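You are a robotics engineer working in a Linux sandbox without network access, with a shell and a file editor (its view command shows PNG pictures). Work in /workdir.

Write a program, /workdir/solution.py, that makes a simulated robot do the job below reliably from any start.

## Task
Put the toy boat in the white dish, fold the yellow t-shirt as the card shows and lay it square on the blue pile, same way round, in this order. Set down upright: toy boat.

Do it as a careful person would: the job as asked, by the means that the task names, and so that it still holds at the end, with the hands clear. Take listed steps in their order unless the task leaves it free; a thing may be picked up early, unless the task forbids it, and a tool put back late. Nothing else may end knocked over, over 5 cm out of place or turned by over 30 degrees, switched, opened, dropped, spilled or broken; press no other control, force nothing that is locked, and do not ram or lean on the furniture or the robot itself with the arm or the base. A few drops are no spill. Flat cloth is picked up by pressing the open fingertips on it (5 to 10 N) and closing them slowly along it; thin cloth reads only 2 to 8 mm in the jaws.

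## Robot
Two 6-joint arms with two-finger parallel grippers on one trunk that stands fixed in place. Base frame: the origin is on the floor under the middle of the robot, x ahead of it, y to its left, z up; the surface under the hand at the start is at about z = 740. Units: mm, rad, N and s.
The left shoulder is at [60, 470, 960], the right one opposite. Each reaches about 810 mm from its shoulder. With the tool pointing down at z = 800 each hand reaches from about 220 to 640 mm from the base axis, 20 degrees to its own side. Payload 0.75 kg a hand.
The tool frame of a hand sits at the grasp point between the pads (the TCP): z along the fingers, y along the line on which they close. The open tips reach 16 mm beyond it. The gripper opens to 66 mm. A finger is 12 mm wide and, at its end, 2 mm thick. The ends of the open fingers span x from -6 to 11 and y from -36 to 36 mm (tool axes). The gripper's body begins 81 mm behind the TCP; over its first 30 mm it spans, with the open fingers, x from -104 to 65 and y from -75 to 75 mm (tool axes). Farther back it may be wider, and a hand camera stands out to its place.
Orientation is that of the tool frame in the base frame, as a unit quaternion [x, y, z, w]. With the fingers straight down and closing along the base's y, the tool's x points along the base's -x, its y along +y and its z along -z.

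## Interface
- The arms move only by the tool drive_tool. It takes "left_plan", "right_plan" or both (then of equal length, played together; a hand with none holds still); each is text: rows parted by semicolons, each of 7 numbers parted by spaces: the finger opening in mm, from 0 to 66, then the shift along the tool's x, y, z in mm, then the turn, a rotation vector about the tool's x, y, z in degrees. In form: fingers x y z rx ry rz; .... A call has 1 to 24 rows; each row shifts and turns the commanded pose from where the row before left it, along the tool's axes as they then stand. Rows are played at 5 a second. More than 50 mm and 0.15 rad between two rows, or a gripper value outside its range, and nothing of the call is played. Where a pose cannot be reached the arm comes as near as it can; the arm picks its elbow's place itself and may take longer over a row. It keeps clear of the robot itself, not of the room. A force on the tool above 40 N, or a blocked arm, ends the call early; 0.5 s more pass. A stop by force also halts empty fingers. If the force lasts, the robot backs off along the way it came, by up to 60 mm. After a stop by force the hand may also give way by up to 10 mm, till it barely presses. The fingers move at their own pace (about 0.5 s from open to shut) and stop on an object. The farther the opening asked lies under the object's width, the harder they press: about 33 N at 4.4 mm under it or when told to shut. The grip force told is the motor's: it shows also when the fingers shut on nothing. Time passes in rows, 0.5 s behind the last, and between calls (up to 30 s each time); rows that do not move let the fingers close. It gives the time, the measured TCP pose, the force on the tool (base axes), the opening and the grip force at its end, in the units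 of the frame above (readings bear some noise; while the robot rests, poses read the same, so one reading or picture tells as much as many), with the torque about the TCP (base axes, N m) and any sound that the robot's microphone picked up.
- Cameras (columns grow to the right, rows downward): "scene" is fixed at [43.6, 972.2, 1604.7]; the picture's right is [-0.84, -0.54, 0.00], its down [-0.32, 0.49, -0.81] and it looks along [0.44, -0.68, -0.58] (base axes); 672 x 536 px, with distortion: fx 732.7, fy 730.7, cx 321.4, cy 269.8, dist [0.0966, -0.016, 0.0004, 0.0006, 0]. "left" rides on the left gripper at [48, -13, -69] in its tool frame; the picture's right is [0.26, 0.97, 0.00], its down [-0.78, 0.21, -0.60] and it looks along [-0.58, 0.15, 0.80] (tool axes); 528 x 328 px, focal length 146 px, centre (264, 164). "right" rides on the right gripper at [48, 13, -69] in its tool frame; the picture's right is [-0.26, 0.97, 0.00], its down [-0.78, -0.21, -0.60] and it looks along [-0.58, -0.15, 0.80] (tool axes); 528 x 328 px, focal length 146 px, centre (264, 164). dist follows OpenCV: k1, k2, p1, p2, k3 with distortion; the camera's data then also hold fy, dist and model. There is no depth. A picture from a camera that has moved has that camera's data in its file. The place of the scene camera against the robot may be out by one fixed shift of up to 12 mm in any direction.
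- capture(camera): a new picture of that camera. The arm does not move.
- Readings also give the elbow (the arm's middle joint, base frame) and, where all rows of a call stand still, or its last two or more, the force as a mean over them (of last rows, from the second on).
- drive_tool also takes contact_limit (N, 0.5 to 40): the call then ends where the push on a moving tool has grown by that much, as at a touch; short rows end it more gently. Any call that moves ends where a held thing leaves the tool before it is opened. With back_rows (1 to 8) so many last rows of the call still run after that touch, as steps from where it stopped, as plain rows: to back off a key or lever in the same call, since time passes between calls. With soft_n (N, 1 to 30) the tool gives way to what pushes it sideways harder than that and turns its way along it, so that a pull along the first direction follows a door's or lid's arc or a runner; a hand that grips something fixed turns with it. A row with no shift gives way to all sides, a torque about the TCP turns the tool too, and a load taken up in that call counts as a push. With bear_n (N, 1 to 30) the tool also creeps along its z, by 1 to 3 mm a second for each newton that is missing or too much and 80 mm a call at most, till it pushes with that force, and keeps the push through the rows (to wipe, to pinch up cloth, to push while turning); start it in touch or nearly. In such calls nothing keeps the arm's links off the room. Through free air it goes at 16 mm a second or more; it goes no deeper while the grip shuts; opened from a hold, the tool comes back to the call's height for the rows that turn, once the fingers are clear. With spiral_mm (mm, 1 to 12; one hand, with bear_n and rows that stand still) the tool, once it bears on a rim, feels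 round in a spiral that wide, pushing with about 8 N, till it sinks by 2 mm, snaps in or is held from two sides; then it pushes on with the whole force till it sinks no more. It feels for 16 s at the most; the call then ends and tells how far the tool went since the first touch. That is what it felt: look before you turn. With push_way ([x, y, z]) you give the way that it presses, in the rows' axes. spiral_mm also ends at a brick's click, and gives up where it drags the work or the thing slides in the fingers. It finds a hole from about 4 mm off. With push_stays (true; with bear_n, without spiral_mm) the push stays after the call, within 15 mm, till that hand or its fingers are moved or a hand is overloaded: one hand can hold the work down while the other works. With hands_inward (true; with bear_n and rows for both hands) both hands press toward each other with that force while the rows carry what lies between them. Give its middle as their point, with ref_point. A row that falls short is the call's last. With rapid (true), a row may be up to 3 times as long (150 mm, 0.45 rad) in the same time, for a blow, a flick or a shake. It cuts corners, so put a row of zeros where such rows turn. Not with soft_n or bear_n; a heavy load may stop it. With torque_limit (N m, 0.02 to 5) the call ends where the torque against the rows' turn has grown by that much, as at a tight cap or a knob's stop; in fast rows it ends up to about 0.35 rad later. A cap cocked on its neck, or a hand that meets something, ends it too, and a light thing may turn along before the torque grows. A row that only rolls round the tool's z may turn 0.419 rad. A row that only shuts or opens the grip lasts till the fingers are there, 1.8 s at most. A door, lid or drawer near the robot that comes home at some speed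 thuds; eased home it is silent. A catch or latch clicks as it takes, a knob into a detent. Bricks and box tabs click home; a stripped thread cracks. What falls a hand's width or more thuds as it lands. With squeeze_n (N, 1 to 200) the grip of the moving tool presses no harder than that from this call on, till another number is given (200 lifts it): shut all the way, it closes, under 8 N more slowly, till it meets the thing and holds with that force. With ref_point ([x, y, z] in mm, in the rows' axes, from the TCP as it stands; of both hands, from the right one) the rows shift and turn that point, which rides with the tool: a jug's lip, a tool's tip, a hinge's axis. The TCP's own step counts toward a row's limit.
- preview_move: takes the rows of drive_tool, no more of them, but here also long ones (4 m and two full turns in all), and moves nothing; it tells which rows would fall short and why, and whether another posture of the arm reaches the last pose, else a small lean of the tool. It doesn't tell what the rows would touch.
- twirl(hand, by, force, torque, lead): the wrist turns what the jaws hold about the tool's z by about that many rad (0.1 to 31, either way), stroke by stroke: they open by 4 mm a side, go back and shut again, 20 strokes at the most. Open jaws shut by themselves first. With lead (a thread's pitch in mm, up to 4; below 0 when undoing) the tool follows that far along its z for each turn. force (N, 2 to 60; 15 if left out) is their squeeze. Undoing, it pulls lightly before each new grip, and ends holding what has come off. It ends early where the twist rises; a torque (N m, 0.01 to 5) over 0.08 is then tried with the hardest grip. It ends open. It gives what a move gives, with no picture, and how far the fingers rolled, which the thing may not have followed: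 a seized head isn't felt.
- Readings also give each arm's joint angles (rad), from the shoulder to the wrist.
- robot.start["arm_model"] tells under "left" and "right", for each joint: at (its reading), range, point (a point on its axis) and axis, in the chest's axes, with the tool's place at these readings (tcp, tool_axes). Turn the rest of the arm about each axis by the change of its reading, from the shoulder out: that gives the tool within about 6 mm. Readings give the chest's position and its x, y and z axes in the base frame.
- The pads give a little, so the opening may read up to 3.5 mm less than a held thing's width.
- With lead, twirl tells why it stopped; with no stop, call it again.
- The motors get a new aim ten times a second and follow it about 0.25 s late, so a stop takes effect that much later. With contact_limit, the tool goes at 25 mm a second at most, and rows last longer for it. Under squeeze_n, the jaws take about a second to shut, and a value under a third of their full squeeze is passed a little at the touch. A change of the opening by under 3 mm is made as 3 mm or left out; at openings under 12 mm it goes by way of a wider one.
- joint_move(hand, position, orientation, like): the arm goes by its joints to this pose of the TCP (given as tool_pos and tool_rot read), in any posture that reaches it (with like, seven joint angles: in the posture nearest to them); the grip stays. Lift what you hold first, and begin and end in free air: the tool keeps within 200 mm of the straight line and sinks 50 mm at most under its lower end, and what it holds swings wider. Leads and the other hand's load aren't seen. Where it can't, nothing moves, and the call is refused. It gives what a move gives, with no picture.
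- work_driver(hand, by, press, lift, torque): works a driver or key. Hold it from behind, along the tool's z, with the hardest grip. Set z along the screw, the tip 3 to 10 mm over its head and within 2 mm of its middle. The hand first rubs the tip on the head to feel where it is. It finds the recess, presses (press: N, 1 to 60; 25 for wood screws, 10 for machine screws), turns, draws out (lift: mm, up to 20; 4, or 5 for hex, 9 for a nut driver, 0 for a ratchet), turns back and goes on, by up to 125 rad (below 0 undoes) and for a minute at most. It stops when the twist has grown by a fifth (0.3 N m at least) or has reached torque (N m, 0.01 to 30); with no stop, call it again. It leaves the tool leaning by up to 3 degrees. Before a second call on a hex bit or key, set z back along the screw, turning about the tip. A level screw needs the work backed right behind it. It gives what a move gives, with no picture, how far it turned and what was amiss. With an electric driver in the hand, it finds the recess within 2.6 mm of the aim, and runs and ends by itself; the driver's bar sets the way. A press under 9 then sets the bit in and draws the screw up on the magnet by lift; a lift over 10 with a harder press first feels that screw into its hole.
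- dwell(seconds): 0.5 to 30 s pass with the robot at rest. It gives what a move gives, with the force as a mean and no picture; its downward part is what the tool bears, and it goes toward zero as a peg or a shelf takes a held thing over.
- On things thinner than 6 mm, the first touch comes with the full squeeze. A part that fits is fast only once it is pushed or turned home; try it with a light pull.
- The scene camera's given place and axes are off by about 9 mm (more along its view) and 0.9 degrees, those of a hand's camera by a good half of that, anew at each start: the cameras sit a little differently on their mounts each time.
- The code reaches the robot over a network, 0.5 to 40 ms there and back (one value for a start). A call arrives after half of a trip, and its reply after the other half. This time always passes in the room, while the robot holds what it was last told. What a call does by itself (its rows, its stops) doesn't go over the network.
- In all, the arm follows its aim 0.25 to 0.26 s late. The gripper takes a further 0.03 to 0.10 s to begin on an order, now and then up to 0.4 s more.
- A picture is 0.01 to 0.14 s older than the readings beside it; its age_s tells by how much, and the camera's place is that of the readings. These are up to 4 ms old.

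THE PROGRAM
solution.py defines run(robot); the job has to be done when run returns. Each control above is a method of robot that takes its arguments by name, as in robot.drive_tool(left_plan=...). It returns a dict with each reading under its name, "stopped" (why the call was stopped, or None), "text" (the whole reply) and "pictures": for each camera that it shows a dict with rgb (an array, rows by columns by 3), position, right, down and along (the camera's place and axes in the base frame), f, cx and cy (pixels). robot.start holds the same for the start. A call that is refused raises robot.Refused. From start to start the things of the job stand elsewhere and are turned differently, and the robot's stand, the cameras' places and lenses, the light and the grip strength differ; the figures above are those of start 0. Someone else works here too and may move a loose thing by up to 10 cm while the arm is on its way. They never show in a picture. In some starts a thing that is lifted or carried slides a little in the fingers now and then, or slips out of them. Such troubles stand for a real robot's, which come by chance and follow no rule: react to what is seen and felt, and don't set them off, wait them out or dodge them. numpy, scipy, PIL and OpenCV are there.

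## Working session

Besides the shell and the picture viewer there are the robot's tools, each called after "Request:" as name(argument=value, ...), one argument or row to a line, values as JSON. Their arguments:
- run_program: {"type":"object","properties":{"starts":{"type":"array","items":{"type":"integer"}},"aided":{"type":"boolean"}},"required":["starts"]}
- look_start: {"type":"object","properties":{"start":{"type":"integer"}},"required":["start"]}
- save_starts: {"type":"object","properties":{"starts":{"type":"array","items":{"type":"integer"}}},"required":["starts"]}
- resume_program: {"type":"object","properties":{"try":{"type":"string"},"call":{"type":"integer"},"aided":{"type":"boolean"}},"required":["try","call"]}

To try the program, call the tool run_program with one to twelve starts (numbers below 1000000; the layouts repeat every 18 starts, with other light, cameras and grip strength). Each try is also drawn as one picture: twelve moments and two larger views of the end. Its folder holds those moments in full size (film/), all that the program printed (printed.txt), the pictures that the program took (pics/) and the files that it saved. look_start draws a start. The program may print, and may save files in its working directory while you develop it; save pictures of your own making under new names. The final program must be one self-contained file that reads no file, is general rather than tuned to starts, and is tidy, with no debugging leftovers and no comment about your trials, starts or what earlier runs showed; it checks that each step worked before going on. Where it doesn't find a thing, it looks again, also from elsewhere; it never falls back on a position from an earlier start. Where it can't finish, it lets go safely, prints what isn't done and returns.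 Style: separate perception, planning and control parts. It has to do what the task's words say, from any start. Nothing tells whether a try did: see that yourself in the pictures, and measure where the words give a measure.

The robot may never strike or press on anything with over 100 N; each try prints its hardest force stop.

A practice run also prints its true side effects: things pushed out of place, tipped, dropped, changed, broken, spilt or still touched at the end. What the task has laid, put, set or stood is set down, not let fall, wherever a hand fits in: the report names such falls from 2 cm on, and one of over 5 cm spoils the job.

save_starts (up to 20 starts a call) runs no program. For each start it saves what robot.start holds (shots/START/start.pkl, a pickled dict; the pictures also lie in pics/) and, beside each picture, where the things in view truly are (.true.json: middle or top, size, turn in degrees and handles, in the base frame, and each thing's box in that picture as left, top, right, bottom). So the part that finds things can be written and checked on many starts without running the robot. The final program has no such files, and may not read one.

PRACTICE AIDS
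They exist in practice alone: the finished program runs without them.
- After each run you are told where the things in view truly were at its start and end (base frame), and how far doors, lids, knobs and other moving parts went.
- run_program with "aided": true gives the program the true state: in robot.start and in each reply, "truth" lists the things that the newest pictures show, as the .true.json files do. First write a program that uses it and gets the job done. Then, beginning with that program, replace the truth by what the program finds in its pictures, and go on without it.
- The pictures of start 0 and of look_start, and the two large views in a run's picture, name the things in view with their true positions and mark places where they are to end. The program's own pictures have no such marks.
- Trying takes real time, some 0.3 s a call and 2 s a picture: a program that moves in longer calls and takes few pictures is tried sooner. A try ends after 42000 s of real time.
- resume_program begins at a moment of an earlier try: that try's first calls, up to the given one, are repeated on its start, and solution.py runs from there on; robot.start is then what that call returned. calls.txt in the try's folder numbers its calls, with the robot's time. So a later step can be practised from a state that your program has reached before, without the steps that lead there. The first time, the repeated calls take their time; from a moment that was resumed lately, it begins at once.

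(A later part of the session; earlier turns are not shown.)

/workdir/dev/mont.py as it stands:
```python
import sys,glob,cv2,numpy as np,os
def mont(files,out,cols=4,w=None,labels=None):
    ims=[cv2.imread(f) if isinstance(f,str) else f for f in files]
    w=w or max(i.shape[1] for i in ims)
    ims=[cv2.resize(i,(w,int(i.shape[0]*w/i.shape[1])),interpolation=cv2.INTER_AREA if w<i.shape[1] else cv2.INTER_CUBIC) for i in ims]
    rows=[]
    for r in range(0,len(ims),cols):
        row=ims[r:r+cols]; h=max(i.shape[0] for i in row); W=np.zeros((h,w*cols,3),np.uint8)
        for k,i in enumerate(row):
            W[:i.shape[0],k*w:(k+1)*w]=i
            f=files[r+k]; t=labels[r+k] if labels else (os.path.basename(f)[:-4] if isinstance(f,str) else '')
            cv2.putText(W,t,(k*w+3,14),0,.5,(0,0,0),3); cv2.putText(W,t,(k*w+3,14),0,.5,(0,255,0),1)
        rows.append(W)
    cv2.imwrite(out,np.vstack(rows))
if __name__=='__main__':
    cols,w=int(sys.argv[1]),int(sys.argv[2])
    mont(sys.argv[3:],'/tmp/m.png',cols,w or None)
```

```bash
cd /workdir/dev; cat src/p70_cloth.py src/p75_spread.py src/p80_fold.py
```

```text
# ======================================================================================
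# The job: handling cloth
# ======================================================================================

MIDDLE = np.array([400.0, -120.0])


class ClothHands:
    """Pinches, carries and lets go of cloth with one hand or both.

    `tips` and `axes` hold where the last planned leg leaves each hand that grips the cloth.
    """

    def __init__(self, bench):
        self.bench, self.arms = bench, bench.arms
        self.tips, self.axes = {}, {}

    def _press_and_shut(self, poses, opening, firmly):
        """Presses the open fingertips on the cloth and shuts them; leaning ones slide ahead as they press."""
        arms = self.arms
        poses = {hand: moved(pose, at_height(pose.R[:, 2], 0) * -15) for hand, pose in poses.items()}
        self.bench.travel({h: moved(pose, UP * 45) for h, pose in poses.items()}, dict.fromkeys(poses, opening))
        arms.move(Leg({h: moved(pose, UP * 16) for h, pose in poses.items()}, step=15))
        if any(arms.tip(hand)[2] > tip_of(pose)[2] + 32 for hand, pose in poses.items()):
            raise Mishap("something is in the fingers' way")
        arms.settle(list(poses), tries=1)
        arms.move(Leg({h: moved(pose, -UP * 2) for h, pose in poses.items()}, step=9))
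        arms.move(Leg(grips=dict.fromkeys(poses, opening), rows=4), bear_n=10.0 if firmly else 7.0)
        t0 = arms.time  #DBG
        steps = np.linspace(opening, SHUT, int(np.ceil(opening / (6 if firmly else 9))) + 1)[1:]
        easing = 0.4 if firmly else 1.1
        arms.move(*(Leg({h: moved(pose, UP * (easing * k - 1)) for h, pose in poses.items()}, dict.fromkeys(poses, grip))
                    for k, grip in enumerate([*steps, SHUT])))
        print('  shut %.1f' % (arms.time - t0), *[(h, arms.opening[h], arms.robot.last[h + '_grasp_force'], tip_of(poses[h]), arms.tip(h) - tip_of(poses[h]), round(np.degrees(yaw_of(poses[h].R))), round(np.degrees(np.arccos(-poses[h].R[2, 2])))) for h in poses], 'FIRM' * firmly)  #DBG
        for hand in poses:
            arms.book_creep(hand)
            self.tips[hand], self.axes[hand] = tip_of(arms.goal[hand]), arms.goal[hand].R
        self.bench.busy = set(self.tips)

    def pinch(self, grasps, opening=32.0, z=TABLE_Z):
        """Pinches up cloth with each hand at its grasp; one that stays empty tries harder, and a little elsewhere."""
        for inset, turn in ((0.0, 0.0), (10.0, 0.5), (22.0, -0.5)):
            todo = {hand: inside(grasp._replace(inward=grasp.inward + turn), inset)
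                    for hand, grasp in grasps.items() if hand not in self.tips}
            poses = pinch_poses(self.bench.room, todo, z, {hand: self.arms.goal[hand] for hand in self.tips})
            if poses is None and len(todo) == 2:
                return self._pinch_in_turn(grasps, opening)
            if poses is None:
                raise Mishap("the cloth is out of reach")
            self._press_and_shut(poses, min(opening + inset, OPEN), firmly=inset > 0)
            empty = [hand for hand in poses if self.arms.opening[hand] < 1.0]
            if not empty:
                return
            self.release(empty)
        raise Mishap("the fingers don't catch the cloth")

    def _pinch_in_turn(self, grasps, opening):
        """For grasps close together: the right hand takes hold first, then leans out of the left one's way."""
        self.pinch({"right": grasps["right"]}, opening)
        toward = heading(grasps["left"].point - grasps["right"].point)
        self.axes["right"] = leaned(self.arms.goal["right"], 0.55, toward).R
        self.carry(self.shift(UP * 20, 15))
        self.pinch({"left": grasps["left"]}, opening)

    def leg(self, tips, step=30.0):
        """Takes the fingertips straight to {hand: point}."""
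        self.tips.update(tips)
        return [Leg({hand: tip_pose(tip, self.axes[hand]) for hand, tip in tips.items()}, step=step)]

    def shift(self, by, step=30.0):
        return self.leg({hand: tip + by for hand, tip in self.tips.items()}, step)

    def span(self):
        return norm(self.tips["left"] - self.tips["right"])

    def lift_apart(self, height, span):
        """Raises both hands and draws them at least `span` apart."""
        out = unit(self.tips["left"] - self.tips["right"]) * max(span - self.span(), 0) / 2
        return self.leg(shift_into_reach({hand: tip + UP * height - MIRROR[hand] * out for hand, tip in self.tips.items()}))

    def arc(self, ends, heights, end_z):
        """Takes the fingertips to {hand: place} on half an ellipse each, as a page is turned."""
        starts, legs = {hand: self.tips[hand] for hand in ends}, []
        self.axes = {hand: tool_axes(yaw_of(self.axes[hand])) for hand in ends}
        for angle in np.linspace(0, np.pi, 7)[1:]:
            share, tips = (1 - np.cos(angle)) / 2, {}
            for hand, start in starts.items():
                z = np.interp(angle, [0, np.pi / 2], [TABLE_Z + 5, end_z]) + heights[hand] * np.sin(angle)
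                tips[hand] = at_height(start[:2] * (1 - share) + ends[hand] * share, max(z, start[2]) if share < 0.6 else z)
            legs += self.leg(tips, 22)
        return legs

    def pair(self, frame, u, span, z, step, upright=False):
        """Takes both hands to either side of a frame's axis, turning them about their middle."""
        middle, apart = (self.tips["left"] + self.tips["right"]) / 2, self.tips["left"] - self.tips["right"]
        turn = wrap(frame.yaw + np.pi / 2 - heading(apart))
        pieces, legs = int(abs(turn) / 0.35) + 1, []
        for t in np.arange(1, pieces + 1) / pieces:
            half = at_height(direction(heading(apart) + turn * t), 0) * (norm(apart) * (1 - t) + span * t) / 2
            centre = middle * (1 - t) + at_height(frame.world((u, 0)), z) * t
            tips = shift_into_reach({"left": centre + half, "right": centre - half})
            for hand in HANDS:
                self.axes[hand] = rot_z(turn / pieces) @ self.axes[hand]
                if upright:
                    natural = azimuth(hand, tips[hand])
                    self.axes[hand] = tool_axes(natural + np.clip(wrap(yaw_of(self.axes[hand]) - natural), -0.9, 0.9))
            legs += self.leg(tips, step)
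        return legs

    def carry(self, *ways):
        """Plays lists of legs and checks that the cloth is still held."""
        if not self.arms.move(*itertools.chain(*ways)) or any(self.arms.opening[hand] < 0.6 for hand in self.tips):
            raise Mishap("the cloth slipped or the move was cut short")

    def release(self, hands=None, opening=28.0, away={}):
        """Opens the fingers and lifts them off, first a little way aside if `away` says so."""
        arms, hands = self.arms, hands or list(self.tips)
        if not hands:
            return
        aside = {hand: moved(arms.goal[hand], at_height(away.get(hand, (0, 0)), 0)) for hand in hands}
        arms.move(Leg(grips=dict.fromkeys(hands, opening)), Leg(),
                  *(Leg({hand: moved(aside[hand], UP * rise) for hand in hands}, step=step) for rise, step in ((6, 15), (70, 32))))
        for hand in hands:
            del self.tips[hand]
        self.bench.busy = set(self.tips)

    def slide_off(self, tips):
        """Opens the fingers on the way to {hand: point}, so that the rear ones stay still and push up no pleat."""
        starts, legs = dict(self.tips), []
        for share, opening in ((0.25, SHUT), (0.5, 16.0), (0.75, 24.0), (1.0, 32.0), (1.0, 40.0)):
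            (leg,) = self.leg({hand: starts[hand] + (tip - starts[hand]) * share for hand, tip in tips.items()})
            legs.append(leg._replace(grips=dict.fromkeys(tips, opening)))
        self.arms.move(*legs)
        self.release(opening=40)

    def put_down(self):
        """Lets go of whatever is held; cloth that hangs is first lowered onto the middle of the table."""
        arms = self.arms
        holding = [hand for hand in self.tips if arms.opening[hand] > 0.6 and arms.tip(hand)[2] > TABLE_Z + 130]
        if holding:
            hand = holding[0]
            if other(hand) in self.tips:
                self.release([other(hand)])
            self.bench.travel({other(hand): parked(other(hand))})
            self.axes[hand] = tool_axes(azimuth(hand, MIDDLE))
            arms.move(*self.leg({hand: at_height(MIDDLE + (0, -60), max(arms.tip(hand)[2], TABLE_Z + 300))}),
                      *self.leg({hand: at_height(MIDDLE + (0, 60), TABLE_Z + 50)}))
        self.release()


# ======================================================================================
# The job: spreading the shirt out
# ======================================================================================

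HEM_SPAN = 2 * HALF_WIDTH - 24
FREE_SPAN = 272.0
ROUNDS = 16


class Spreader:
    """Turns a heap into a shirt that lies flat and face down.

    Stretched between two of its tips and laid down, the shirt soon shows its hem.
    Held by the hem's corners, it hangs open.
    """

    def __init__(self, bench, hands):
        self.bench, self.hands, self.arms = bench, hands, bench.arms
        self.flat = plan_flat_lay(bench.room)
        self.tried = []

    def overview(self):
        shots = []
        for x in (275, 505):
            shots += self.bench.look({"left": (x, 40, TABLE_Z), "right": (x, -280, TABLE_Z)}, 400, 0.0)
        return Cloth(shots, self.bench.room, TABLE_Z + 5)

    def hang(self, frame, u, span, height, step):
        return self.hands.pair(frame, u, span, TABLE_Z + height, step, upright=True)

    def stretch(self, frame, u, height):
        """Draws the hands apart until the cloth between them holds them back; gives that distance."""
        hands, arms = self.hands, self.arms
        span = max(hands.span(), FREE_SPAN)
        hands.carry(hands.lift_apart(100, span), self.hang(frame, u, span, height, 44))
        while span < 560 and span - norm(arms.tip("left") - arms.tip("right")) < 42:
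            span += 30
            hands.carry(self.hang(frame, u, span, height, 30))
            print('   stretch %.0f %.0f' % (span, norm(arms.tip("left") - arms.tip("right"))))  #DBG
        return norm(arms.tip("left") - arms.tip("right"))

    def open_up(self, cloth):
        """Stretches the shirt between its likely sleeves and lays it down toward the robot."""
        hands, frame = self.hands, plan_open_lay(self.bench.room)
        grasps = plan_sleeve_grasps(cloth, self.bench.room, self.tried)
        if grasps is None:
            raise Trouble("the shirt is out of reach")
        DBG.show('tips', cloth, [g.point for g in grasps.values()], [cloth.stitched_edge()])  #DBG
        self.tried.append([grasp.point for grasp in grasps.values()])
        hands.pinch(grasps)
        span = self.stretch(frame, -150, 460)
        DBG.scene('stretch')  #DBG
        hands.carry(*(self.hang(frame, u, max(span - slack, FREE_SPAN), height, step)
                      for u, height, slack, step in ((-10, 440, 0, 30), (0, 405, 0, 12), (-270, 130, 0, 42), (-350, 40, 30, 36))))
        self.tried = [[tip[:2] for tip in hands.tips.values()]]
        hands.release()

    def lay_flat(self, grasps):
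        """Lets the shirt hang from its hem and lays it on the table, collar first."""
        hands, frame = self.hands, self.flat
        hands.pinch(grasps)
        apart = norm(grasps["left"].point - grasps["right"].point)
        span = np.clip(HEM_SPAN - 10, apart, 1.25 * apart) + 4
        hands.carry(hands.shift(UP * 70), self.hang(frame, 170, span, 380, 40),
                    self.hang(frame, 10, span, 465, 36), self.hang(frame, -10, span, 450, 12))
        DBG.scene('hem')  #DBG
        hands.carry(*(self.hang(frame, u, span, height, step)
                      for u, height, step in ((-5, 430, 20), (365, 40, 36), (390, 25, 25), (415, 7, 20))))
        hands.release(opening=24, away={hand: turned((8, -8 * MIRROR[hand]), frame.yaw) for hand in HANDS})

    def swap_hem(self, grasps):
        """Turns the hem to where each hand reaches the other's corner; gives those grasps."""
        hands, frame = self.hands, plan_hem_swap(self.bench.room)
        hands.pinch(grasps)
        hands.carry(hands.shift(UP * 70), self.hang(frame, -180, HEM_SPAN, 220, 40),
                    self.hang(frame, -25, HEM_SPAN, 35, 36), self.hang(frame, 0, HEM_SPAN, 10, 20))
        hands.release(opening=24)
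        return hem_grasps(self.overview(), self.bench.room, Frame(frame.world((14 - LENGTH, 0)), frame.yaw), True)

    def run(self):
        """Gives the frame of the shirt once it lies ready for folding."""
        hangs, laid = 0, None
        for _ in range(ROUNDS):
            cloth = self.overview()
            face_up, whole = cloth.printed > 1200, cloth.fit(FLAT_OUTLINE, self.flat)
            print('whole', whole, round(cloth.agreement(FLAT_OUTLINE, whole), 2), near_frame(whole, self.flat))  #DBG
            if not face_up and cloth.agreement(FLAT_OUTLINE, whole) > 0.8 and near_frame(whole, self.flat):
                DBG.show('flat', cloth, [], [whole.world(FLAT_OUTLINE)])  #DBG
                return whole
            frame, laid = cloth.fitted_hem() or cloth.stitched_hem() or laid, None
            print('hem fit', 'F' if cloth.fitted_hem() else 'S' if frame else '-', frame, 'print', cloth.printed)  #DBG
            try:
                if frame and hangs < 3:
                    hangs += 1
                    grasps = hem_grasps(cloth, self.bench.room, frame, face_up)
                    DBG.show('hem', cloth, [g.point for g in grasps.values()], [frame.world(HEM_END)])  #DBG
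                    if not takeable(self.bench.room, grasps):
                        grasps = self.swap_hem({other(hand): grasp for hand, grasp in grasps.items()})
                    self.lay_flat(grasps)
                    laid = self.flat
                else:
                    hangs = 0
                    self.open_up(cloth)
            except Mishap as mishap:
                print("Looking at the shirt again:", mishap)
                self.hands.put_down()
        raise Trouble("the shirt would not lie flat")


def hem_grasps(cloth, room, frame, face_up):
    """The hem's corners, each for the hand that has to hold it if the shirt is to be laid face down."""
    grasps = {}
    for hand in HANDS:
        side = MIRROR[hand] if face_up else -MIRROR[hand]
        outward = frame.yaw + side * np.pi / 4
        near = norm(cloth.points - frame.world((LENGTH, side * HALF_WIDTH))) < 110
        if near.any():
            grasps[hand] = off_the_things(room, Grasp(cloth.farthest(direction(outward), near, 24), outward + np.pi))
        if grasps.get(hand) is None:
            raise Mishap("a corner of the hem can't be taken")
    return grasps


def near_frame(frame, wanted):
    ends = [(0, 0), (LENGTH, 0)]
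    return norm(frame.world(ends) - wanted.world(ends)).max() < 55


# ======================================================================================
# The job: folding the shirt
# ======================================================================================

HANDS_APART = 126.0
STRIP_SIDE = np.array([(u, fold_line(u)) for u in range(60, 401, 20)])
STRIP_ENDS = np.vstack([COLLAR, HEM[np.abs(HEM[:, 1]) < 60]])
RIGHT_OUTLINE = np.vstack([STRIP_ENDS, mirrored(SHOULDER_SEAM), mirrored(SIDE_SEAM)])
LEFT_OUTLINE = np.vstack([STRIP_ENDS, STRIP_SIDE])
STRIP_OUTLINE = np.vstack([LEFT_OUTLINE, mirrored(STRIP_SIDE)])


class Folder:
    """Folds the face-down shirt: both sides in, then the hem to the collar. Side 1 is left, -1 right."""

    def __init__(self, bench, hands, frame):
        self.bench, self.hands, self.frame = bench, hands, frame
        self.cloth = None

    def view(self, u):
        return self.bench.look({"right": at_height(self.frame.world((u, 0)), TABLE_Z)}, 400, self.frame.yaw)

    def look(self, outline):
        """Sees the cloth afresh, and finds the shirt's frame by the part of its outline that should show."""
        self.cloth = Cloth(self.view(90) + self.view(340), self.bench.room, TABLE_Z + 10)
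        self.frame = self.cloth.fit(outline, self.frame)
        print('frame', self.frame.centre, round(np.degrees(self.frame.yaw), 1), round(self.cloth.agreement(outline, self.frame), 2), ' '.join('%d:%d/%d' % (u, self.cloth.edge(self.frame, u, 1), self.cloth.edge(self.frame, u, -1)) for u in range(40, 440, 40)))  #DBG
        DBG.show('fold', self.cloth, [], [self.frame.world(outline), self.frame.world(STRIP_OUTLINE)])  #DBG
        if self.cloth.agreement(outline, self.frame, 18.0) < 0.6:
            raise Mishap("the shirt has lost its shape")

    def corner(self, side):
        return self.frame.local(self.cloth.farthest(turned((1, side), self.frame.yaw), band=26))

    def sleeve(self, side):
        """The outermost place on a sleeve that the fingers can get at."""
        cloth, room = self.cloth, self.bench.room
        rim = cloth.points[(np.abs(cloth.depth(cloth.points) - 12) < 2) & (cloth.points[:, 0] > 215)
                           & (room.pile.distance(cloth.points) > 36)]
        local = self.frame.local(rim)
        return local[np.argmax(side * local[:, 1] - 0.012 * (local[:, 0] - 130) ** 2)]

    def bulge(self, side, first, last):
        """How far the cloth sticks out most over a fold line between two u, and where to take it there."""
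        over, u = max((self.cloth.edge(self.frame, u, side) - fold_line(u), u) for u in range(first, last + 1, 15))
        return over, np.array([u, side * (fold_line(u) + over - EDGE_INSET)])

    def seam(self, side, u):
        return np.array([u, side * (self.cloth.edge(self.frame, u, side) - EDGE_INSET)])

    def turn_in(self, points, onto=None, short=0.0):
        """Folds one side over, holding it at {hand: point}; the shirt is first drawn `onto` a new frame."""
        hands, frame, room = self.hands, self.frame, self.bench.room
        side = np.sign(next(iter(points.values()))[1])
        hands.pinch({hand: Grasp(frame.world(point), frame.yaw - side * np.pi / 2) for hand, point in points.items()})
        if onto is not None:
            self.frame = frame = onto
            ends = {hand: frame.world(point - (0, 6)) for hand, point in points.items()}
            high = min(thing.distance(end) for thing in (room.pile, room.dish) for end in ends.values()) < 26
            hands.carry(hands.shift(UP * (55 if high else 15), 20),
                        hands.leg({hand: at_height(end, TABLE_Z + (62 if high else 25)) for hand, end in ends.items()}, 16))
        ends = {hand: frame.world(folded_in(point, short)) for hand, point in points.items()}
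        print('turn in', points, {hand: folded_in(point, short) for hand, point in points.items()})  #DBG
        heights = {hand: max(0.72 * (abs(v) - fold_line(u)), 45) for hand, (u, v) in points.items()}
        hands.carry(hands.arc(ends, heights, TABLE_Z + 13))
        hands.release(opening=24, away=dict.fromkeys(points, turned((0, -10 * side), frame.yaw)))

    def sides(self):
        """The left side with both hands; the right, which only the right hand reaches, in two goes."""
        self.look(FLAT_OUTLINE)
        sleeve = self.sleeve(1)
        self.turn_in({"right": sleeve, "left": self.corner(1)}, plan_strip(self.bench.room, self.frame, sleeve))
        self.look(RIGHT_OUTLINE)
        if DBG.variant == 2: self.turn_in({"right": self.sleeve(-1)}); self.look(LEFT_OUTLINE); return self.turn_in({"right": self.seam(-1, 375)}, short=3)  #DBG
        self.turn_in({"right": self.seam(-1, (350, 385)[DBG.variant])}, short=3)
        self.look(LEFT_OUTLINE)
        self.turn_in({"right": self.sleeve(-1)})

    def trim(self):
        """Rolls in what still sticks out over a fold line."""
        self.look(STRIP_OUTLINE)
        for _ in range(3):
            over, point = max((self.bulge(side, 70, 415) for side in (1, -1)), key=lambda bulge: bulge[0])
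            if over < 20:
                return
            print('trim', over, point)  #DBG
            self.turn_in({nearest_hand(self.frame.world(folded_in(point, 0))): point})
            self.look(STRIP_OUTLINE)

    def hem(self):
        """Rolls the hem's half over the collar's, low and taut so that it lies down smooth."""
        hands, frame = self.hands, self.frame
        corners = {"left": self.corner(1), "right": self.corner(-1)}
        wider = max(HANDS_APART - (corners["left"] - corners["right"])[1], 0) / 2
        corners = {hand: corner - (0, MIRROR[hand] * wider) for hand, corner in corners.items()}
        print('hem', corners)  #DBG
        hands.pinch({hand: Grasp(frame.world(corners[hand]), frame.yaw + np.pi, frame.yaw + MIRROR[hand] * 1.2)
                     for hand in HANDS}, 36)
        paths = {hand: hem_path(frame, hands.tips[hand], yaw_of(hands.axes[hand])) for hand in HANDS}
        hands.carry(*(hands.leg(shift_into_reach({hand: paths[hand][k] for hand in HANDS}), step)
                      for k, step in enumerate((15, 25, 25, 25, 20, 12))))
        DBG.scene('hemdown')  #DBG
        hands.release(opening=24, away=dict.fromkeys(HANDS, turned((-8, 0), frame.yaw)))

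    def package(self):
        """The folded shirt's box, which points from the collar to the fold, and the grasps to lift it by."""
        cloth = Cloth(self.view(50) + self.view(150), self.bench.room, TABLE_Z + 16)
        box = folded_box(cloth.mask, self.frame.yaw)
        grasps = plan_fold_grasps(cloth, box)
        print('package', box, round(np.degrees(box.yaw - self.frame.yaw), 1), [self.frame.local(g.point) for g in grasps.values()])  #DBG
        DBG.show('package', cloth, [g.point for g in grasps.values()], [traced(np.vstack([box.corners(), box.corners()[:1]]))])  #DBG
        if np.abs(box.size - self.bench.room.pile.size - (-15, 10)).max() > 45:
            raise Mishap("the shirt has not folded to the right size")
        return box, grasps, {hand: (self.frame.local(grasp.point)[0] - 3, box.local(grasp.point)[1] - 4 * MIRROR[hand])
                             for hand, grasp in grasps.items()}

    def run(self):
        self.sides()
        self.trim()
        self.hem()
        return self.package()
```

```bash
cd /workdir/dev; cat src/p85_stack.py; cat exp.py; cat o.sh; cat build.py; cat ed.py
```

```text
# ======================================================================================
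# The job: onto the pile
# ======================================================================================

BOTH_FLAPS = 4.0


class Stacker:
    """Turns the folded shirt over onto the pile.

    A pile that the right hand can't reach is slid nearer for that time; `home` is where it stood.
    """

    def __init__(self, bench, hands):
        self.bench, self.hands, self.arms = bench, hands, bench.arms
        self.home = None

    def view(self, box):
        return [shot for u in (-50, 45) for shot in self.bench.look({"left": at_height(box.world((u, 0)), PILE_TOP)}, 390, box.yaw)]

    def find_pile(self):
        """Measures the pile from straight above."""
        pile = self.bench.room.pile
        for _ in range(3):
            blue = largest(blue_mask(self.view(pile), PILE_TOP - 6))
            if CLOTH.area(blue) < 15000:
                raise Trouble("the pile can't be seen")
            seen, pile = pile, folded_box(blue, pile.yaw)
            print('pile', pile, DBG.R.truth.get('folded blue t-shirt', {}).get('centre'), DBG.R.truth.get('folded blue t-shirt', {}).get('yaw'))  #DBG
            if norm(seen.centre - pile.centre) < 20:
                break
        self.bench.room = self.bench.room._replace(pile=pile)

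    def push_pile(self, place):
        """Slides the pile sideways along the table."""
        arms, room = self.arms, self.bench.room
        self.home = self.home or room.pile
        first, last = pushing_poses(room.pile, place)
        self.bench.travel({"left": moved(first, UP * 90)}, {"left": OPEN})
        arms.move(Leg({"left": moved(first, UP * 6)}, step=25))
        arms.settle(["left"], tries=1)
        arms.move(Leg({"left": first}), Leg({"left": last}, step=10))
        print('pushed', room.pile.local(place.centre), arms.tip('left') - tip_of(last), arms.force['left'])  #DBG
        back = moved(last, unit(first.p - last.p) * 26)
        arms.move(Leg({"left": back}, step=20), Leg({"left": moved(back, UP * 100)}))
        self.bench.room = room._replace(pile=place)

    def fetch_pile(self, paths):
        self.find_pile()
        for _ in range(3):
            pile = self.bench.room.pile
            place = plan_pile_place(pile, paths)
            if norm(place.centre - pile.centre) < 7:
                return
            self.push_pile(place._replace(centre=place.world((0, -10))))
            self.find_pile()

    def return_pile(self):
        if self.home is not None and abs(self.bench.room.pile.local(self.home.centre)[1]) > 15:
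            self.push_pile(self.home)

    def take_fold(self, package, grasps):
        """Pinches the fold; a hand that has only the outer layer takes it again, nearer to the side."""
        hands = self.hands
        for again in (True, False):
            hands.pinch(grasps, 60)
            hands.carry(hands.shift(UP * 30, 12))
            print('fold held', self.arms.opening)  #DBG
            thin = [hand for hand in HANDS if self.arms.opening[hand] < BOTH_FLAPS]
            if not (thin and again):
                return
            hands.carry(hands.shift(-UP * 26, 12))
            hands.release(thin, opening=50)
            grasps = {hand: grasp._replace(point=grasp.point + turned((-10, -6 * MIRROR[hand]), package.yaw))
                      for hand, grasp in grasps.items()}

    def turn_over(self, package, grasps, grips):
        """Lifts the package by its fold, and lays it collar first so that its underside comes up."""
        hands, paths = self.hands, laying_paths(grips)
        self.fetch_pile(paths)
        self.take_fold(package, grasps)
        pile = self.bench.room.pile
        (first, _, height), span = (paths["left"][0] + paths["right"][0]) / 2, grips["left"][1] - grips["right"][1]
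        hands.carry(hands.pair(package, 0, span, TABLE_Z + height - 45, 22), hands.pair(package, -30, span, PILE_TOP + height, 22))
        print('hanging', self.arms.opening, grips)  #DBG
        hands.carry(hands.pair(pile, first, span, PILE_TOP + height, 34),
                    hands.leg({hand: over_pile(pile, paths[hand][0]) for hand in HANDS}))
        DBG.scene('over'); DBG.hands('over')  #DBG
        for k, step in enumerate((12, 22, 22, 14), 1):
            hands.carry(hands.leg({hand: over_pile(pile, paths[hand][k]) for hand in HANDS}, step))
            if k == 2: DBG.scene('mid'); DBG.hands('mid')  #DBG
        self.arms.settle(HANDS, 5.0, 1)
        print('laid', *[(self.arms.tip(h) - hands.tips[h], self.arms.opening[h]) for h in HANDS])  #DBG
        if DBG.lift_first: return hands.release(opening=24, away=dict.fromkeys(HANDS, turned((-14, 0), pile.yaw)))  #DBG
        hands.slide_off({hand: over_pile(pile, paths[hand][-1]) for hand in HANDS})

    def inspect(self):
        """What is amiss with the shirt on the pile."""
        pile = self.bench.room.pile
        cloth = Cloth(self.view(pile), self.bench.room, PILE_TOP + 16)
        package = folded_box(cloth.mask, pile.yaw)
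        print('on pile', package, pile, 'off', pile.local(package.centre), round(np.degrees(package.yaw - pile.yaw), 1), round(misplacement(package, pile), 1))  #DBG
        DBG.show('pile', cloth, [], [traced(np.vstack([b.corners(), b.corners()[:1]])) for b in (package, pile)])  #DBG
        return flaws(package, cloth, pile)

    def clear(self):
        """Lifts the shirt off the pile by a shoulder, so that it falls open, and puts the pile back."""
        hands, pile = self.hands, self.bench.room.pile
        for _ in range(3):
            yellow = CLOTH.depth(yellow_mask(self.view(pile), PILE_TOP + 10)) > 14
            on_pile = CLOTH.xy[yellow & (pile.distance(CLOTH.xy) < -22)]
            if len(on_pile) == 0:
                break
            point = on_pile[np.argmax(pile.local(on_pile) @ (1, -0.5))]
            try:
                hands.pinch({"left": Grasp(point, pile.yaw + np.pi)}, 36, PILE_TOP)
                hands.carry(hands.shift(UP * 120, 25), hands.leg({"left": at_height(pile.world((0, -40)), TABLE_Z + 470)}))
            except Mishap as mishap:
                print("Trying again:", mishap)
            hands.put_down()
        self.find_pile()
        self.return_pile()


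# ======================================================================================
# The whole job
# ======================================================================================

ATTEMPTS = 4


def fold_and_stack(bench, boat_job):
    """Spreads, folds and stacks the shirt, and starts over as long as the result isn't neat."""
    hands = ClothHands(bench)
    stacker, amiss = Stacker(bench, hands), []
    try:
        for _ in range(ATTEMPTS):
            if amiss:
                print("Folding the shirt again:", "; ".join(amiss))
                stacker.clear()
            try:
                frame = Spreader(bench, hands).run()
                boat_job.run()
                stacker.turn_over(*Folder(bench, hands, frame).run())
                amiss = stacker.inspect()
            except Mishap as mishap:
                amiss = [str(mishap)]
                hands.put_down()
            if not amiss:
                return
        raise Trouble("; ".join(amiss))
    finally:
        hands.put_down()
        stacker.return_pile()


def run(robot):
    bench = Bench(robot)
    DBG.bench = bench  #DBG
    undone = ["the toy boat is not in the dish", "the t-shirt is not folded neatly on the pile"]
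    try:
        boat_job = BoatJob(bench, bench.survey())
        DBG.surveyed()  #DBG
        boat_job.run()
        del undone[0]
        fold_and_stack(bench, boat_job)
        print("Done.")
    except (Trouble, robot.Refused) as trouble:
        print(f"Not done: {' and '.join(undone)} ({trouble}).")
        DBG.trace()  #DBG
    bench.withdraw()
import sys; sys.path.insert(0,'/workdir/dev')
from harness import *
from core import *
from viz import *
import traceback,core
class _Room:
    def __new__(c,*a): return Room(*(a[:3]+a[-1:]))
class _U(pickle.Unpickler):
    def find_class(s,m,n): return _Room if n=='Room' else super().find_class(m,n)
def unp(f): return _U(open(f,'rb')).load()
WORK=Grid((120,-460),(720,480),1.25)
def overview(B,R,tag,c=-140,z=745):
    S=[]
    for x in (250,490):
        S+=B.look({'left':np.array([x,c+150,z]),'right':np.array([x,c-150,z])},400,0.0)
    save(B,R,tag,S,z); return S
def save(B,R,tag,S,z=745):
    m,q=mosaic(S,WORK,z); im=top(m,scale=170); axes(im,WORK); t=R.truth.get('yellow t-shirt')
    if t:
        for i,p in enumerate(t['own_corners']): dot(im,WORK,p,t=str(i))
        dot(im,WORK,t['neck'],t='n')
    cv2.imwrite(f'm_{tag}.png',im)
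    slim=[]
    for s in S:
        import copy; s=copy.copy(s); s.colour=s.colour.astype(np.float16); s.free=s.free.astype(np.float16); slim.append(s)
    pickle.dump((slim,t,B.room),open(f's_{tag}.pkl','wb'))
    R.say(tag,{k:v for k,v in (t or {}).items() if k not in('box','name','corners')})
def scene(R,tag):
    p=R.capture(camera='scene')['pictures']['scene']; cv2.imwrite(f'v_{tag}.png',np.asarray(p['rgb'])[...,::-1])
def prefix(robot,boat=True):
    R=Spy(robot); B=Bench(R); S=B.survey(); pickle.dump(B.dump+(R.truth,),open('survey.pkl','wb')); R.say('surveyed')
    pickle.dump((B.eyes.errors,B.eyes.free,B.eyes.tint,B.room),open('bench.pkl','wb'))
    if boat:
        try: BoatJob(B,S).run()
        except Exception: traceback.print_exc(file=sys.stdout)
        R.say('boat done',R.truth.get('toy boat'))
    return R,B,S
def keys(R):
    t=R.truth['yellow t-shirt']; return np.array(t['own_corners']),np.array(t['neck']),np.array(t['centre'])

def resumed(robot,src):
    R=Spy(robot); R.start=R.dwell(seconds=0.5); B=Bench(R)
    E,free,tint,B.room=unp(f'/workdir/runs/{src}/bench.pkl'); pickle.dump((E,free,tint,B.room),open('bench.pkl','wb'))
    B.arms.set_offsets({h:E[h][:6] for h in HANDS}); ey=Eyes.__new__(Eyes); ey.arms,ey.errors,ey.free,ey.tint=B.arms,E,free,tint; B.eyes=ey
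    R.capture(camera='left'); R.capture(camera='right')
    return R,B,ClothHands(B)
def two(x,y,s,z): return {'left':np.array([x,y+s/2,z],float),'right':np.array([x,y-s/2,z],float)}
def arc(C,ends,height,step=22,n=6,zend=752):
    t=C.tips(); L=[]
    for a in np.linspace(0,np.pi,n+1)[1:]:
        L.append(C.leg({h:at_height(t[h][:2]+(ends[h][:2]-t[h][:2])*(1-np.cos(a))/2,745+(zend-745)*min(1,2*a/np.pi)+(height[h] if isinstance(height,dict) else height)*np.sin(a)) for h in ends},step))
    return L
def near(B,R,tag,p=(400,-150),hand='right'):
    S=B.look({hand:np.array([p[0]-110,p[1],745.])},400,0.0)+B.look({hand:np.array([p[0]+110,p[1],745.])},400,0.0); save(B,R,tag,S); return S
def ymask(S,grid=WORK,z=748):
    m,q=mosaic(S,grid,z); return ndimage.binary_fill_holes(largest(grid.closed(grid.opened(is_yellow(m)&(q>0),3),4)))
def one(B,R,tag,p,d=330,hand='right',z=748):
    S=B.look({hand:at_height(p,745.)},d,0.0); save(B,R,tag,S,z); return S
V=lambda *a: np.array(a,float)
RUN=int(os.getcwd().split('/')[-1].split('_')[0]) if '_start' in os.getcwd() else 0
def show(R,tag,cl,S,B,marks=(),lines=()):
    G=Grid((120,-520),(720,420),1.5) if 'pile' not in tag and tag!='st' else Grid(B.room.pile.centre-(160,250),B.room.pile.centre+(160,250),0.8); m,q=mosaic(S,G,cl.z if hasattr(cl,'z') else 750); im=top(m,scale=170); axes(im,G); t=R.truth.get('yellow t-shirt')
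    if t:
        for i,p in enumerate(t['own_corners']): dot(im,G,p,t=str(i))
        dot(im,G,t['neck'],t='n')
    for p in marks: dot(im,G,p,(255,0,0),3)
    for L in lines:
        for p in L: dot(im,G,p,(0,150,0),1)
    cv2.imwrite(f'm_{tag}.png',im); import copy; slim=[]
    for s in S:
        s=copy.copy(s); s.colour=s.colour.astype(np.float16); s.free=s.free.astype(np.float16); slim.append(s)
    pickle.dump((slim,t,B.room),open(f's_{tag}.pkl','wb'))
    R.say(tag,*[(t or {}).get(k) for k in('own_corners','neck','top_z')])
def load(f):
    S,t,room=unp(f'/workdir/runs/{f}.pkl')
    for s in S: s.colour=s.colour.astype(np.float32); s.free=s.free.astype(np.float32)
    return S,t,room

def hook(R,B):
    n=[0]
    def sh(tag,cl,marks=(),lines=()):
        n[0]+=1; show(R,f'{n[0]:02d}{tag}',cl,cl.shots,B,marks,lines)
    def sc(tag):
        n[0]+=1; scene(R,f'{n[0]:02d}{tag}'); t=R.truth.get('yellow t-shirt') or {}
        R.say(tag,t.get('own_corners'),t.get('neck'),*[B.arms.tip(h) for h in HANDS],list(B.arms.opening.values()))
    def hs(tag):
        S=[B.eyes.shoot(h) for h in HANDS]; pickle.dump((S,R.truth.get('yellow t-shirt'),B.room),open(f'h_{tag}.pkl','wb'))
    DBG.show=sh; DBG.scene=sc; DBG.R=R; DBG.hands=hs
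def stereo(R,B,tag='st'):
    p=B.room.pile; S=[]
    for u,v,dyaw in ((-70,60,0),(-70,-60,0),(0,0,0),(-110,0,0)):
        S+=B.look({'left':at_height(p.world((u,v)),800.)},290,p.yaw+dyaw)
    show(R,tag,None,S,B); R.say('pile',R.truth.get('folded blue t-shirt'))

def whole(robot,attempts=1,variant=None,stop=None):
    R=Spy(robot); core.ATTEMPTS=attempts; DBG.R=R; DBG.variant=R.no%3 if variant is None else variant; DBG.lift_first=R.no%2
    def surveyed():
        B=DBG.bench; hook(R,B); pickle.dump((B.eyes.errors,B.eyes.free,B.eyes.tint,B.room),open('bench.pkl','wb')); R.say('surveyed',B.room.pile,R.truth.get('folded blue t-shirt'))
    DBG.surveyed=surveyed; DBG.trace=lambda: traceback.print_exc(file=sys.stdout)
    if stop: core.fold_and_stack=stop
    try: core.run(R)
    except Exception: traceback.print_exc(file=sys.stdout)
    try:
        B=DBG.bench
        if not stop: stereo(R,B); B.withdraw()
    except Exception: traceback.print_exc(file=sys.stdout)
    R.say('end',R.truth.get('toy boat'))
#!/bin/bash
for d in "$@"; do echo "== $d"; sed 's/array//g; s/np.float64//g; s/[()]//g; s/  */ /g' /workdir/runs/$d/out.txt | cut -c1-${W:-230} | grep -v "${X:-^boat\|^grip\|^down}"; done
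import glob,re,sys
src=''.join(open(f).read() for f in sorted(glob.glob('/workdir/dev/src/p*.py')))
open('/workdir/dev/core.py','w').write(src)
final=''.join(l for l in src.splitlines(True) if '#DBG' not in l).rstrip()+'\n'
open('/workdir/dev/final.py','w').write(final)
def sub(p,*pairs):
    p='/workdir/dev/src/'+p; s=open(p).read()
    for a,b in zip(pairs[::2],pairs[1::2]):
        assert a in s,(p,a[:60]); s=s.replace(a,b,1)
    open(p,'w').write(s)
def between(p,a,b,new):
    p='/workdir/dev/src/'+p; s=open(p).read(); i=s.index(a); j=s.index(b,i) if b else len(s)
    open(p,'w').write(s[:i]+new+s[j:])
```

```bash
cd /workdir; nproc; W=200 dev/o.sh 030_start29 | tail -32; W=200 dev/o.sh 030_start39 | tail -30
```

```text
2
[142 t=164.8 r=1572] 05flat [[539.0, -12.0, 742.0], [671.0, -278.0, 741.0], [409.0, -424.0, 741.0], [226.0, -107.0, 746.0]] [253.0, -359.0, 744.0] 764.0
dish Boxcentre=[566.2, 130. ], yaw=2.0943951023931953, size=[121., 96.] [570.0, 132.0, 751.0]
frame [ 236.3 -367.7] 30.8 0.98 40:119/146 80:190/177 120:229/182 160:200/181 200:157/154 240:88/154 280:158/156 320:157/157 360:155/152 400:152/150
[150 t=172.7 r=1588] 06fold [[539.0, -12.0, 742.0], [671.0, -278.0, 741.0], [409.0, -424.0, 741.0], [226.0, -107.0, 746.0]] [253.0, -359.0, 744.0] 764.0
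strip Framecentre=[ 236.3, -367.7], yaw=0.5382851604787713 [ 50. 105.] 0 -6
 shut 2.2 'right', 2.6, 19.4, [ 239.3, -113.9, 740. ], [-1.2, -1.1, 4.6], -179, 21 'left', 3.6, 20.1, [517.4, -32.7, 740. ], [ 2.1, -9.5, 4.9], -29, 31 
turn in {'right': [128.1, 219. ], 'left': [416.9, 136.9]} {'right': [126.1, 8.7], 'left': [414.9, 26.3]}
frame [ 239.7 -242.7] 31.1 0.93 40:98/157 80:99/184 120:94/189 160:89/182 200:72/157 240:84/156 280:79/159 320:72/159 360:62/151 400:57/150
[167 t=204.6 r=2093] 07fold [[586.0, 15.0, 753.0], [669.0, -157.0, 741.0], [417.0, -310.0, 741.0], [356.0, -207.0, 757.0]] [255.0, -230.0, 743.0] 775.0
 shut 1.5 'right', 7.0, 2.4, [ 448., -326., 740.], [0.3, 1.2, 2. ], 31, 0 
turn in {'right': [ 135.4, -178.9]} {'right': [133.4, -26.3]}
frame [ 243.7 -236.9] 27.6 0.81 40:94/95 80:93/95 120:92/91 160:92/87 200:82/83 240:92/84 280:89/98 320:84/114 360:79/129 400:76/115
[181 t=227.1 r=2364] 08fold [[583.0, 13.0, 753.0], [647.0, -171.0, 742.0], [368.0, -258.0, 764.0], [359.0, -211.0, 749.0]] [261.0, -236.0, 744.0] 775.0
 shut 1.7 'right', 3.4, 19.5, [ 626.5, -169.5, 740. ], [4.4, 3.3, 3.6], 28, 17 
turn in {'right': [ 375. , -117.4]} {'right': [373. , -40.8]}
frame [ 243.6 -237.5] 26.9 0.85 40:94/94 80:94/94 120:94/90 160:94/86 200:93/84 240:92/87 280:89/86 320:84/83 360:77/80 400:73/72
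[195 t=244.4 r=2520] 09fold [[590.0, 8.0, 753.0], [622.0, -118.0, 755.0], [370.0, -259.0, 763.0], [364.0, -211.0, 750.0]] [261.0, -236.0, 744.0] 780.0
hem {'left': [406. , 64.5], 'right': [402.1, -61.5]}
 shut 1.5 'left', 0.0, 15.6, [568.2, 9.2, 740. ], [ 2.1, -8.5, 6. ], -33, 41 'right', 4.6, 20.3, [ 626.3, -116.2, 740. ], [2.6, 5.4, 7.6], 57, 28 
 shut 3.9 'left', 0.0, 15.0, [562.7, 1.1, 740. ], [14. , 7.7, 4. ], -34, 41 FIRM
 shut 2.8 'left', 0.0, 15.0, [547.3, 8.9, 740. ], [6.5, 2.5, 3.2], -32, 34 FIRM
Not done: the t-shirt is not folded neatly on the pile the fingers don't catch the cloth.
Traceback most recent call last:
 File "/workdir/dev/core.py", line 2189, in run
 fold_and_stackbench, boat_job
 ~~~~~~~~~~~~~~^^^^^^^^^^^^^^^^^
 File "/workdir/dev/core.py", line 2174, in fold_and_stack
 raise Trouble"; ".joinamiss
core.Trouble: the fingers don't catch the cloth
[234 t=294.1 r=3092] st [[606.0, -1.0, 755.0], [633.0, -119.0, 757.0], [377.0, -258.0, 763.0], [372.0, -210.0, 747.0]] [266.0, -231.0, 743.0] 781.0
[234 t=294.1 r=3092] pile {'name': 'folded blue t-shirt', 'centre': [347.0, 306.0, 771.0], 'size': [189.0, 229.0, 21.0], 'yaw': -90.0, 'tilt': 0, 'foot_top_z': [761.0, 782.0]}
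[235 t=295.6 r=3094] end {'name': 'toy boat', 'centre': [575.0, 128.0, 762.0], 'size': [60.0, 28.0, 35.0], 'yaw': -34.0, 'tilt': 0, 'foot_top_z': [745.0, 780.0]}
[125 t=137.1 r=1360] 05flat [[518.0, -13.0, 742.0], [676.0, -280.0, 742.0], [409.0, -428.0, 741.0], [198.0, -116.0, 742.0]] [248.0, -365.0, 742.0] 773.0
dish Boxcentre=[522.5, 95. ], yaw=1.6755160819145565, size=[121., 96.] [528.0, 100.0, 751.0]
frame [ 228. -370.] 31.4 0.99 40:124/151 80:209/179 120:238/171 160:214/170 200:156/151 240:156/151 280:158/152 320:157/154 360:155/153 400:154/149
[133 t=144.9 r=1373] 06fold [[518.0, -13.0, 742.0], [676.0, -280.0, 742.0], [409.0, -428.0, 741.0], [198.0, -116.0, 742.0]] [248.0, -365.0, 742.0] 773.0
strip Framecentre=[ 228., -370.], yaw=0.547737488619894 [55. 80.] 2 -51
 shut 2.2 'right', 2.9, 22.3, [ 224.2, -120. , 740. ], [-0.4, 1.6, 3. ], -14, 34 'left', 2.9, 33.2, [504. , -32.7, 740. ], [ 0.8, -7.6, 5.8], -29, 28 
turn in {'right': [121. , 221.4], 'left': [414.8, 138.2]} {'right': [119. , 7.6], 'left': [412.8, 25.9]}
frame [ 214.8 -239. ] 27.8 0.85 40:53/160 80:52/192 120:47/183 160:55/181 200:58/156 240:64/156 280:66/157 320:68/158 360:68/158 400:68/155
[150 t=170.0 r=1641] 07fold [[572.0, -6.0, 763.0], [668.0, -182.0, 750.0], [399.0, -322.0, 741.0], [314.0, -187.0, 762.0]] [237.0, -242.0, 742.0] 778.0
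 shut 1.5 'right', 5.5, 5.5, [ 591.9, -205.8, 740. ], [4. , 2.4, 1.3], 28, 3 
turn in {'right': [ 350. , -146.3]} {'right': [348. , -29.8]}
frame [ 243.3 -274.9] 32.2 0.79 40:92/114 80:87/143 120:79/133 160:83/113 200:83/77 240:85/74 280:85/70 320:86/70 360:82/77 400:78/74
[164 t=187.7 r=1800] 08fold [[581.0, -12.0, 766.0], [586.0, -146.0, 762.0], [407.0, -296.0, 741.0], [323.0, -188.0, 762.0]] [246.0, -243.0, 742.0] 778.0
 shut 1.5 'right', 4.4, 32.3, [ 404., -320., 740.], [-3.4, -0.5, 4. ], 32, 0 
turn in {'right': [ 112. , -123.8]} {'right': [110. , -50.6]}
frame [ 231.5 -262.1] 29.6 0.81 40:75/82 80:73/88 120:68/90 160:73/91 200:75/92 240:80/86 280:81/81 320:83/75 360:81/78 400:79/77
[178 t=208.8 r=2044] 09fold [[581.0, -12.0, 766.0], [590.0, -152.0, 759.0], [372.0, -287.0, 768.0], [323.0, -188.0, 762.0]] [246.0, -243.0, 742.0] 778.0
hem {'left': [423. , 65.4], 'right': [405. , -60.6]}
 shut 2.0 'right', 3.5, 21.9, [ 611.7, -121.3, 740. ], [1.2, 3. , 7.6], 75, 28 
Not done: the t-shirt is not folded neatly on the pile the cloth is out of reach.
Traceback most recent call last:
 File "/workdir/dev/core.py", line 2189, in run
 fold_and_stackbench, boat_job
 ~~~~~~~~~~~~~~^^^^^^^^^^^^^^^^^
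 File "/workdir/dev/core.py", line 2174, in fold_and_stack
 raise Trouble"; ".joinamiss
core.Trouble: the cloth is out of reach
[197 t=233.6 r=2252] st [[603.0, -17.0, 769.0], [610.0, -160.0, 753.0], [382.0, -282.0, 769.0], [335.0, -184.0, 760.0]] [257.0, -238.0, 742.0] 775.0
[197 t=233.6 r=2252] pile {'name': 'folded blue t-shirt', 'centre': [320.0, 261.0, 771.0], 'size': [189.0, 229.0, 21.0], 'yaw': -92.0, 'tilt': 0, 'foot_top_z': [761.0, 782.0]}
[198 t=235.3 r=2255] end {'name': 'toy boat', 'centre': [529.0, 98.0, 762.0], 'size': [60.0, 28.0, 35.0], 'yaw': 141.0, 'tilt': 0, 'foot_top_z': [745.0, 780.0]}
```

```bash
cd /workdir; python3 dev/fr.py 030_start29 030_start39 030_start32; cat dev/fr.py; cat dev/mm.py; cat dev/harness.py
```

```text
"""rectified fold stages: python3 dev/fr.py RUN…  -> /tmp/m.png ; rows = runs"""
import sys; sys.path.insert(0,'/workdir/dev')
from exp import *
import glob,re
rows=[]
for run in sys.argv[1:]:
    txt=open(f'/workdir/runs/{run}/out.txt').read().splitlines(); fr=None; ims=[]
    for l in txt:
        m=re.match(r'frame \[\s*(\S+)\s+(\S+?)\s*\] (\S+)',l)
        if m: fr=Frame(V(float(m[1]),float(m[2])),np.radians(float(m[3])))
        m=re.match(r'\[.*?\] (\d\d(fold|package)) ',l)
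        if m and fr is not None:
            S,t,room=load(f'{run}/s_{m[1]}'); G=Grid((-30,-235),(460,235),1.6)
            class W: xy=fr.world(G.xy); shape=G.shape
            im=top(mosaic(S,W,750 if m[2]=='fold' else 756)[0],scale=170)
            for u in range(0,451,25):
                for v in (-91,0,91): dot(im,G,V(u,v),(0,120,0),1)
            if t:
                for i,p in enumerate(t['own_corners']): dot(im,G,fr.local(p),t=str(i))
            cv2.putText(im,run[4:]+' '+m[1],(3,12),0,0.4,(0,0,255)); ims.append(im)
    rows.append(ims)
n=max(map(len,rows)); z=np.zeros_like([r for r in rows if r][0][0])
cv2.imwrite('/tmp/m.png',np.vstack([np.hstack(r+[z]*(n-len(r))) for r in rows]))
import sys,cv2,glob,os
sys.path.insert(0,'/workdir/dev')
from mont import mont
cols,w,x0=int(sys.argv[1]),int(sys.argv[2]),int(sys.argv[3]); fs=[];ims=[]
for a in sys.argv[4:]:
    for f in sorted(glob.glob('/workdir/runs/'+a),key=lambda f:(os.path.dirname(f),os.path.getmtime(f))):
        im=cv2.imread(f); n=os.path.basename(f)
        im=im[:,x0:] if n.startswith('m_') else im[100:480,250:672] if n.startswith('v_') else im
        ims.append(im); fs.append(f.split('runs/')[1].replace('start','s').replace('.png',''))
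mont(ims,'/tmp/m.png',cols,w,fs)
import re,os,sys,time,pickle,json
os.environ['OMP_NUM_THREADS']=os.environ['OPENBLAS_NUM_THREADS']='1'
import numpy as np, cv2
cv2.setNumThreads(1)
np.set_printoptions(precision=1,suppress=True,linewidth=220)
class Spy:
    def __init__(s,robot):
        s._r=robot; s.start=robot.start; s.Refused=robot.Refused; s.n=0; s.t0=time.time(); s.t=robot.start.get('time_s',0)
        s.truth={}; s._truth(robot.start); s.f=open('calls.log','w',buffering=1); s.limit=1e9; s.tx=open('texts.log','w',buffering=1)
        sys.stdout=open('out.txt','w',buffering=1)
        s.no=int(os.getcwd().split('start')[-1].split('_')[0])
    def _truth(s,r):
        seen=set()
        for t in r.get('truth',[]):
            k=t['name']+('_top' if 'top' in t else '')
            if k=='folded blue t-shirt' and t['centre'][2]<760: continue
            s.truth[k]=t
    def __getattr__(s,name):
        f=getattr(s._r,name)
        def g(**kw):
            if time.time()-s.t0>s.limit: raise SystemExit
            r=f(**kw); s.n+=1; s._truth(r); s.t=r.get('time_s',s.t); s.last=r
            s.f.write(json.dumps(dict(n=s.n,name=name,real=round(time.time()-s.t0,1),kw=kw,r={k:v for k,v in r.items() if k not in('pictures','text','truth')},shirt=s.truth.get('yellow t-shirt') if name=='capture' else None))+'\n')
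            if name!='capture': s.tx.write(f'{s.n} {name} '+' '.join(k for k in kw if 'plan' not in k)+' | '+' / '.join(l for l in r.get('text','').split('\n') if not re.match(r'(left|right|chest|time_s|truth)[_ :]',l))[:600]+'\n')
            if r.get('stopped'): s.say('STOPPED',r['stopped'])
            return r
        return g
    def say(s,*a): print(f'[{s.n} t={s.t} r={time.time()-s.t0:.0f}]',*a)
```

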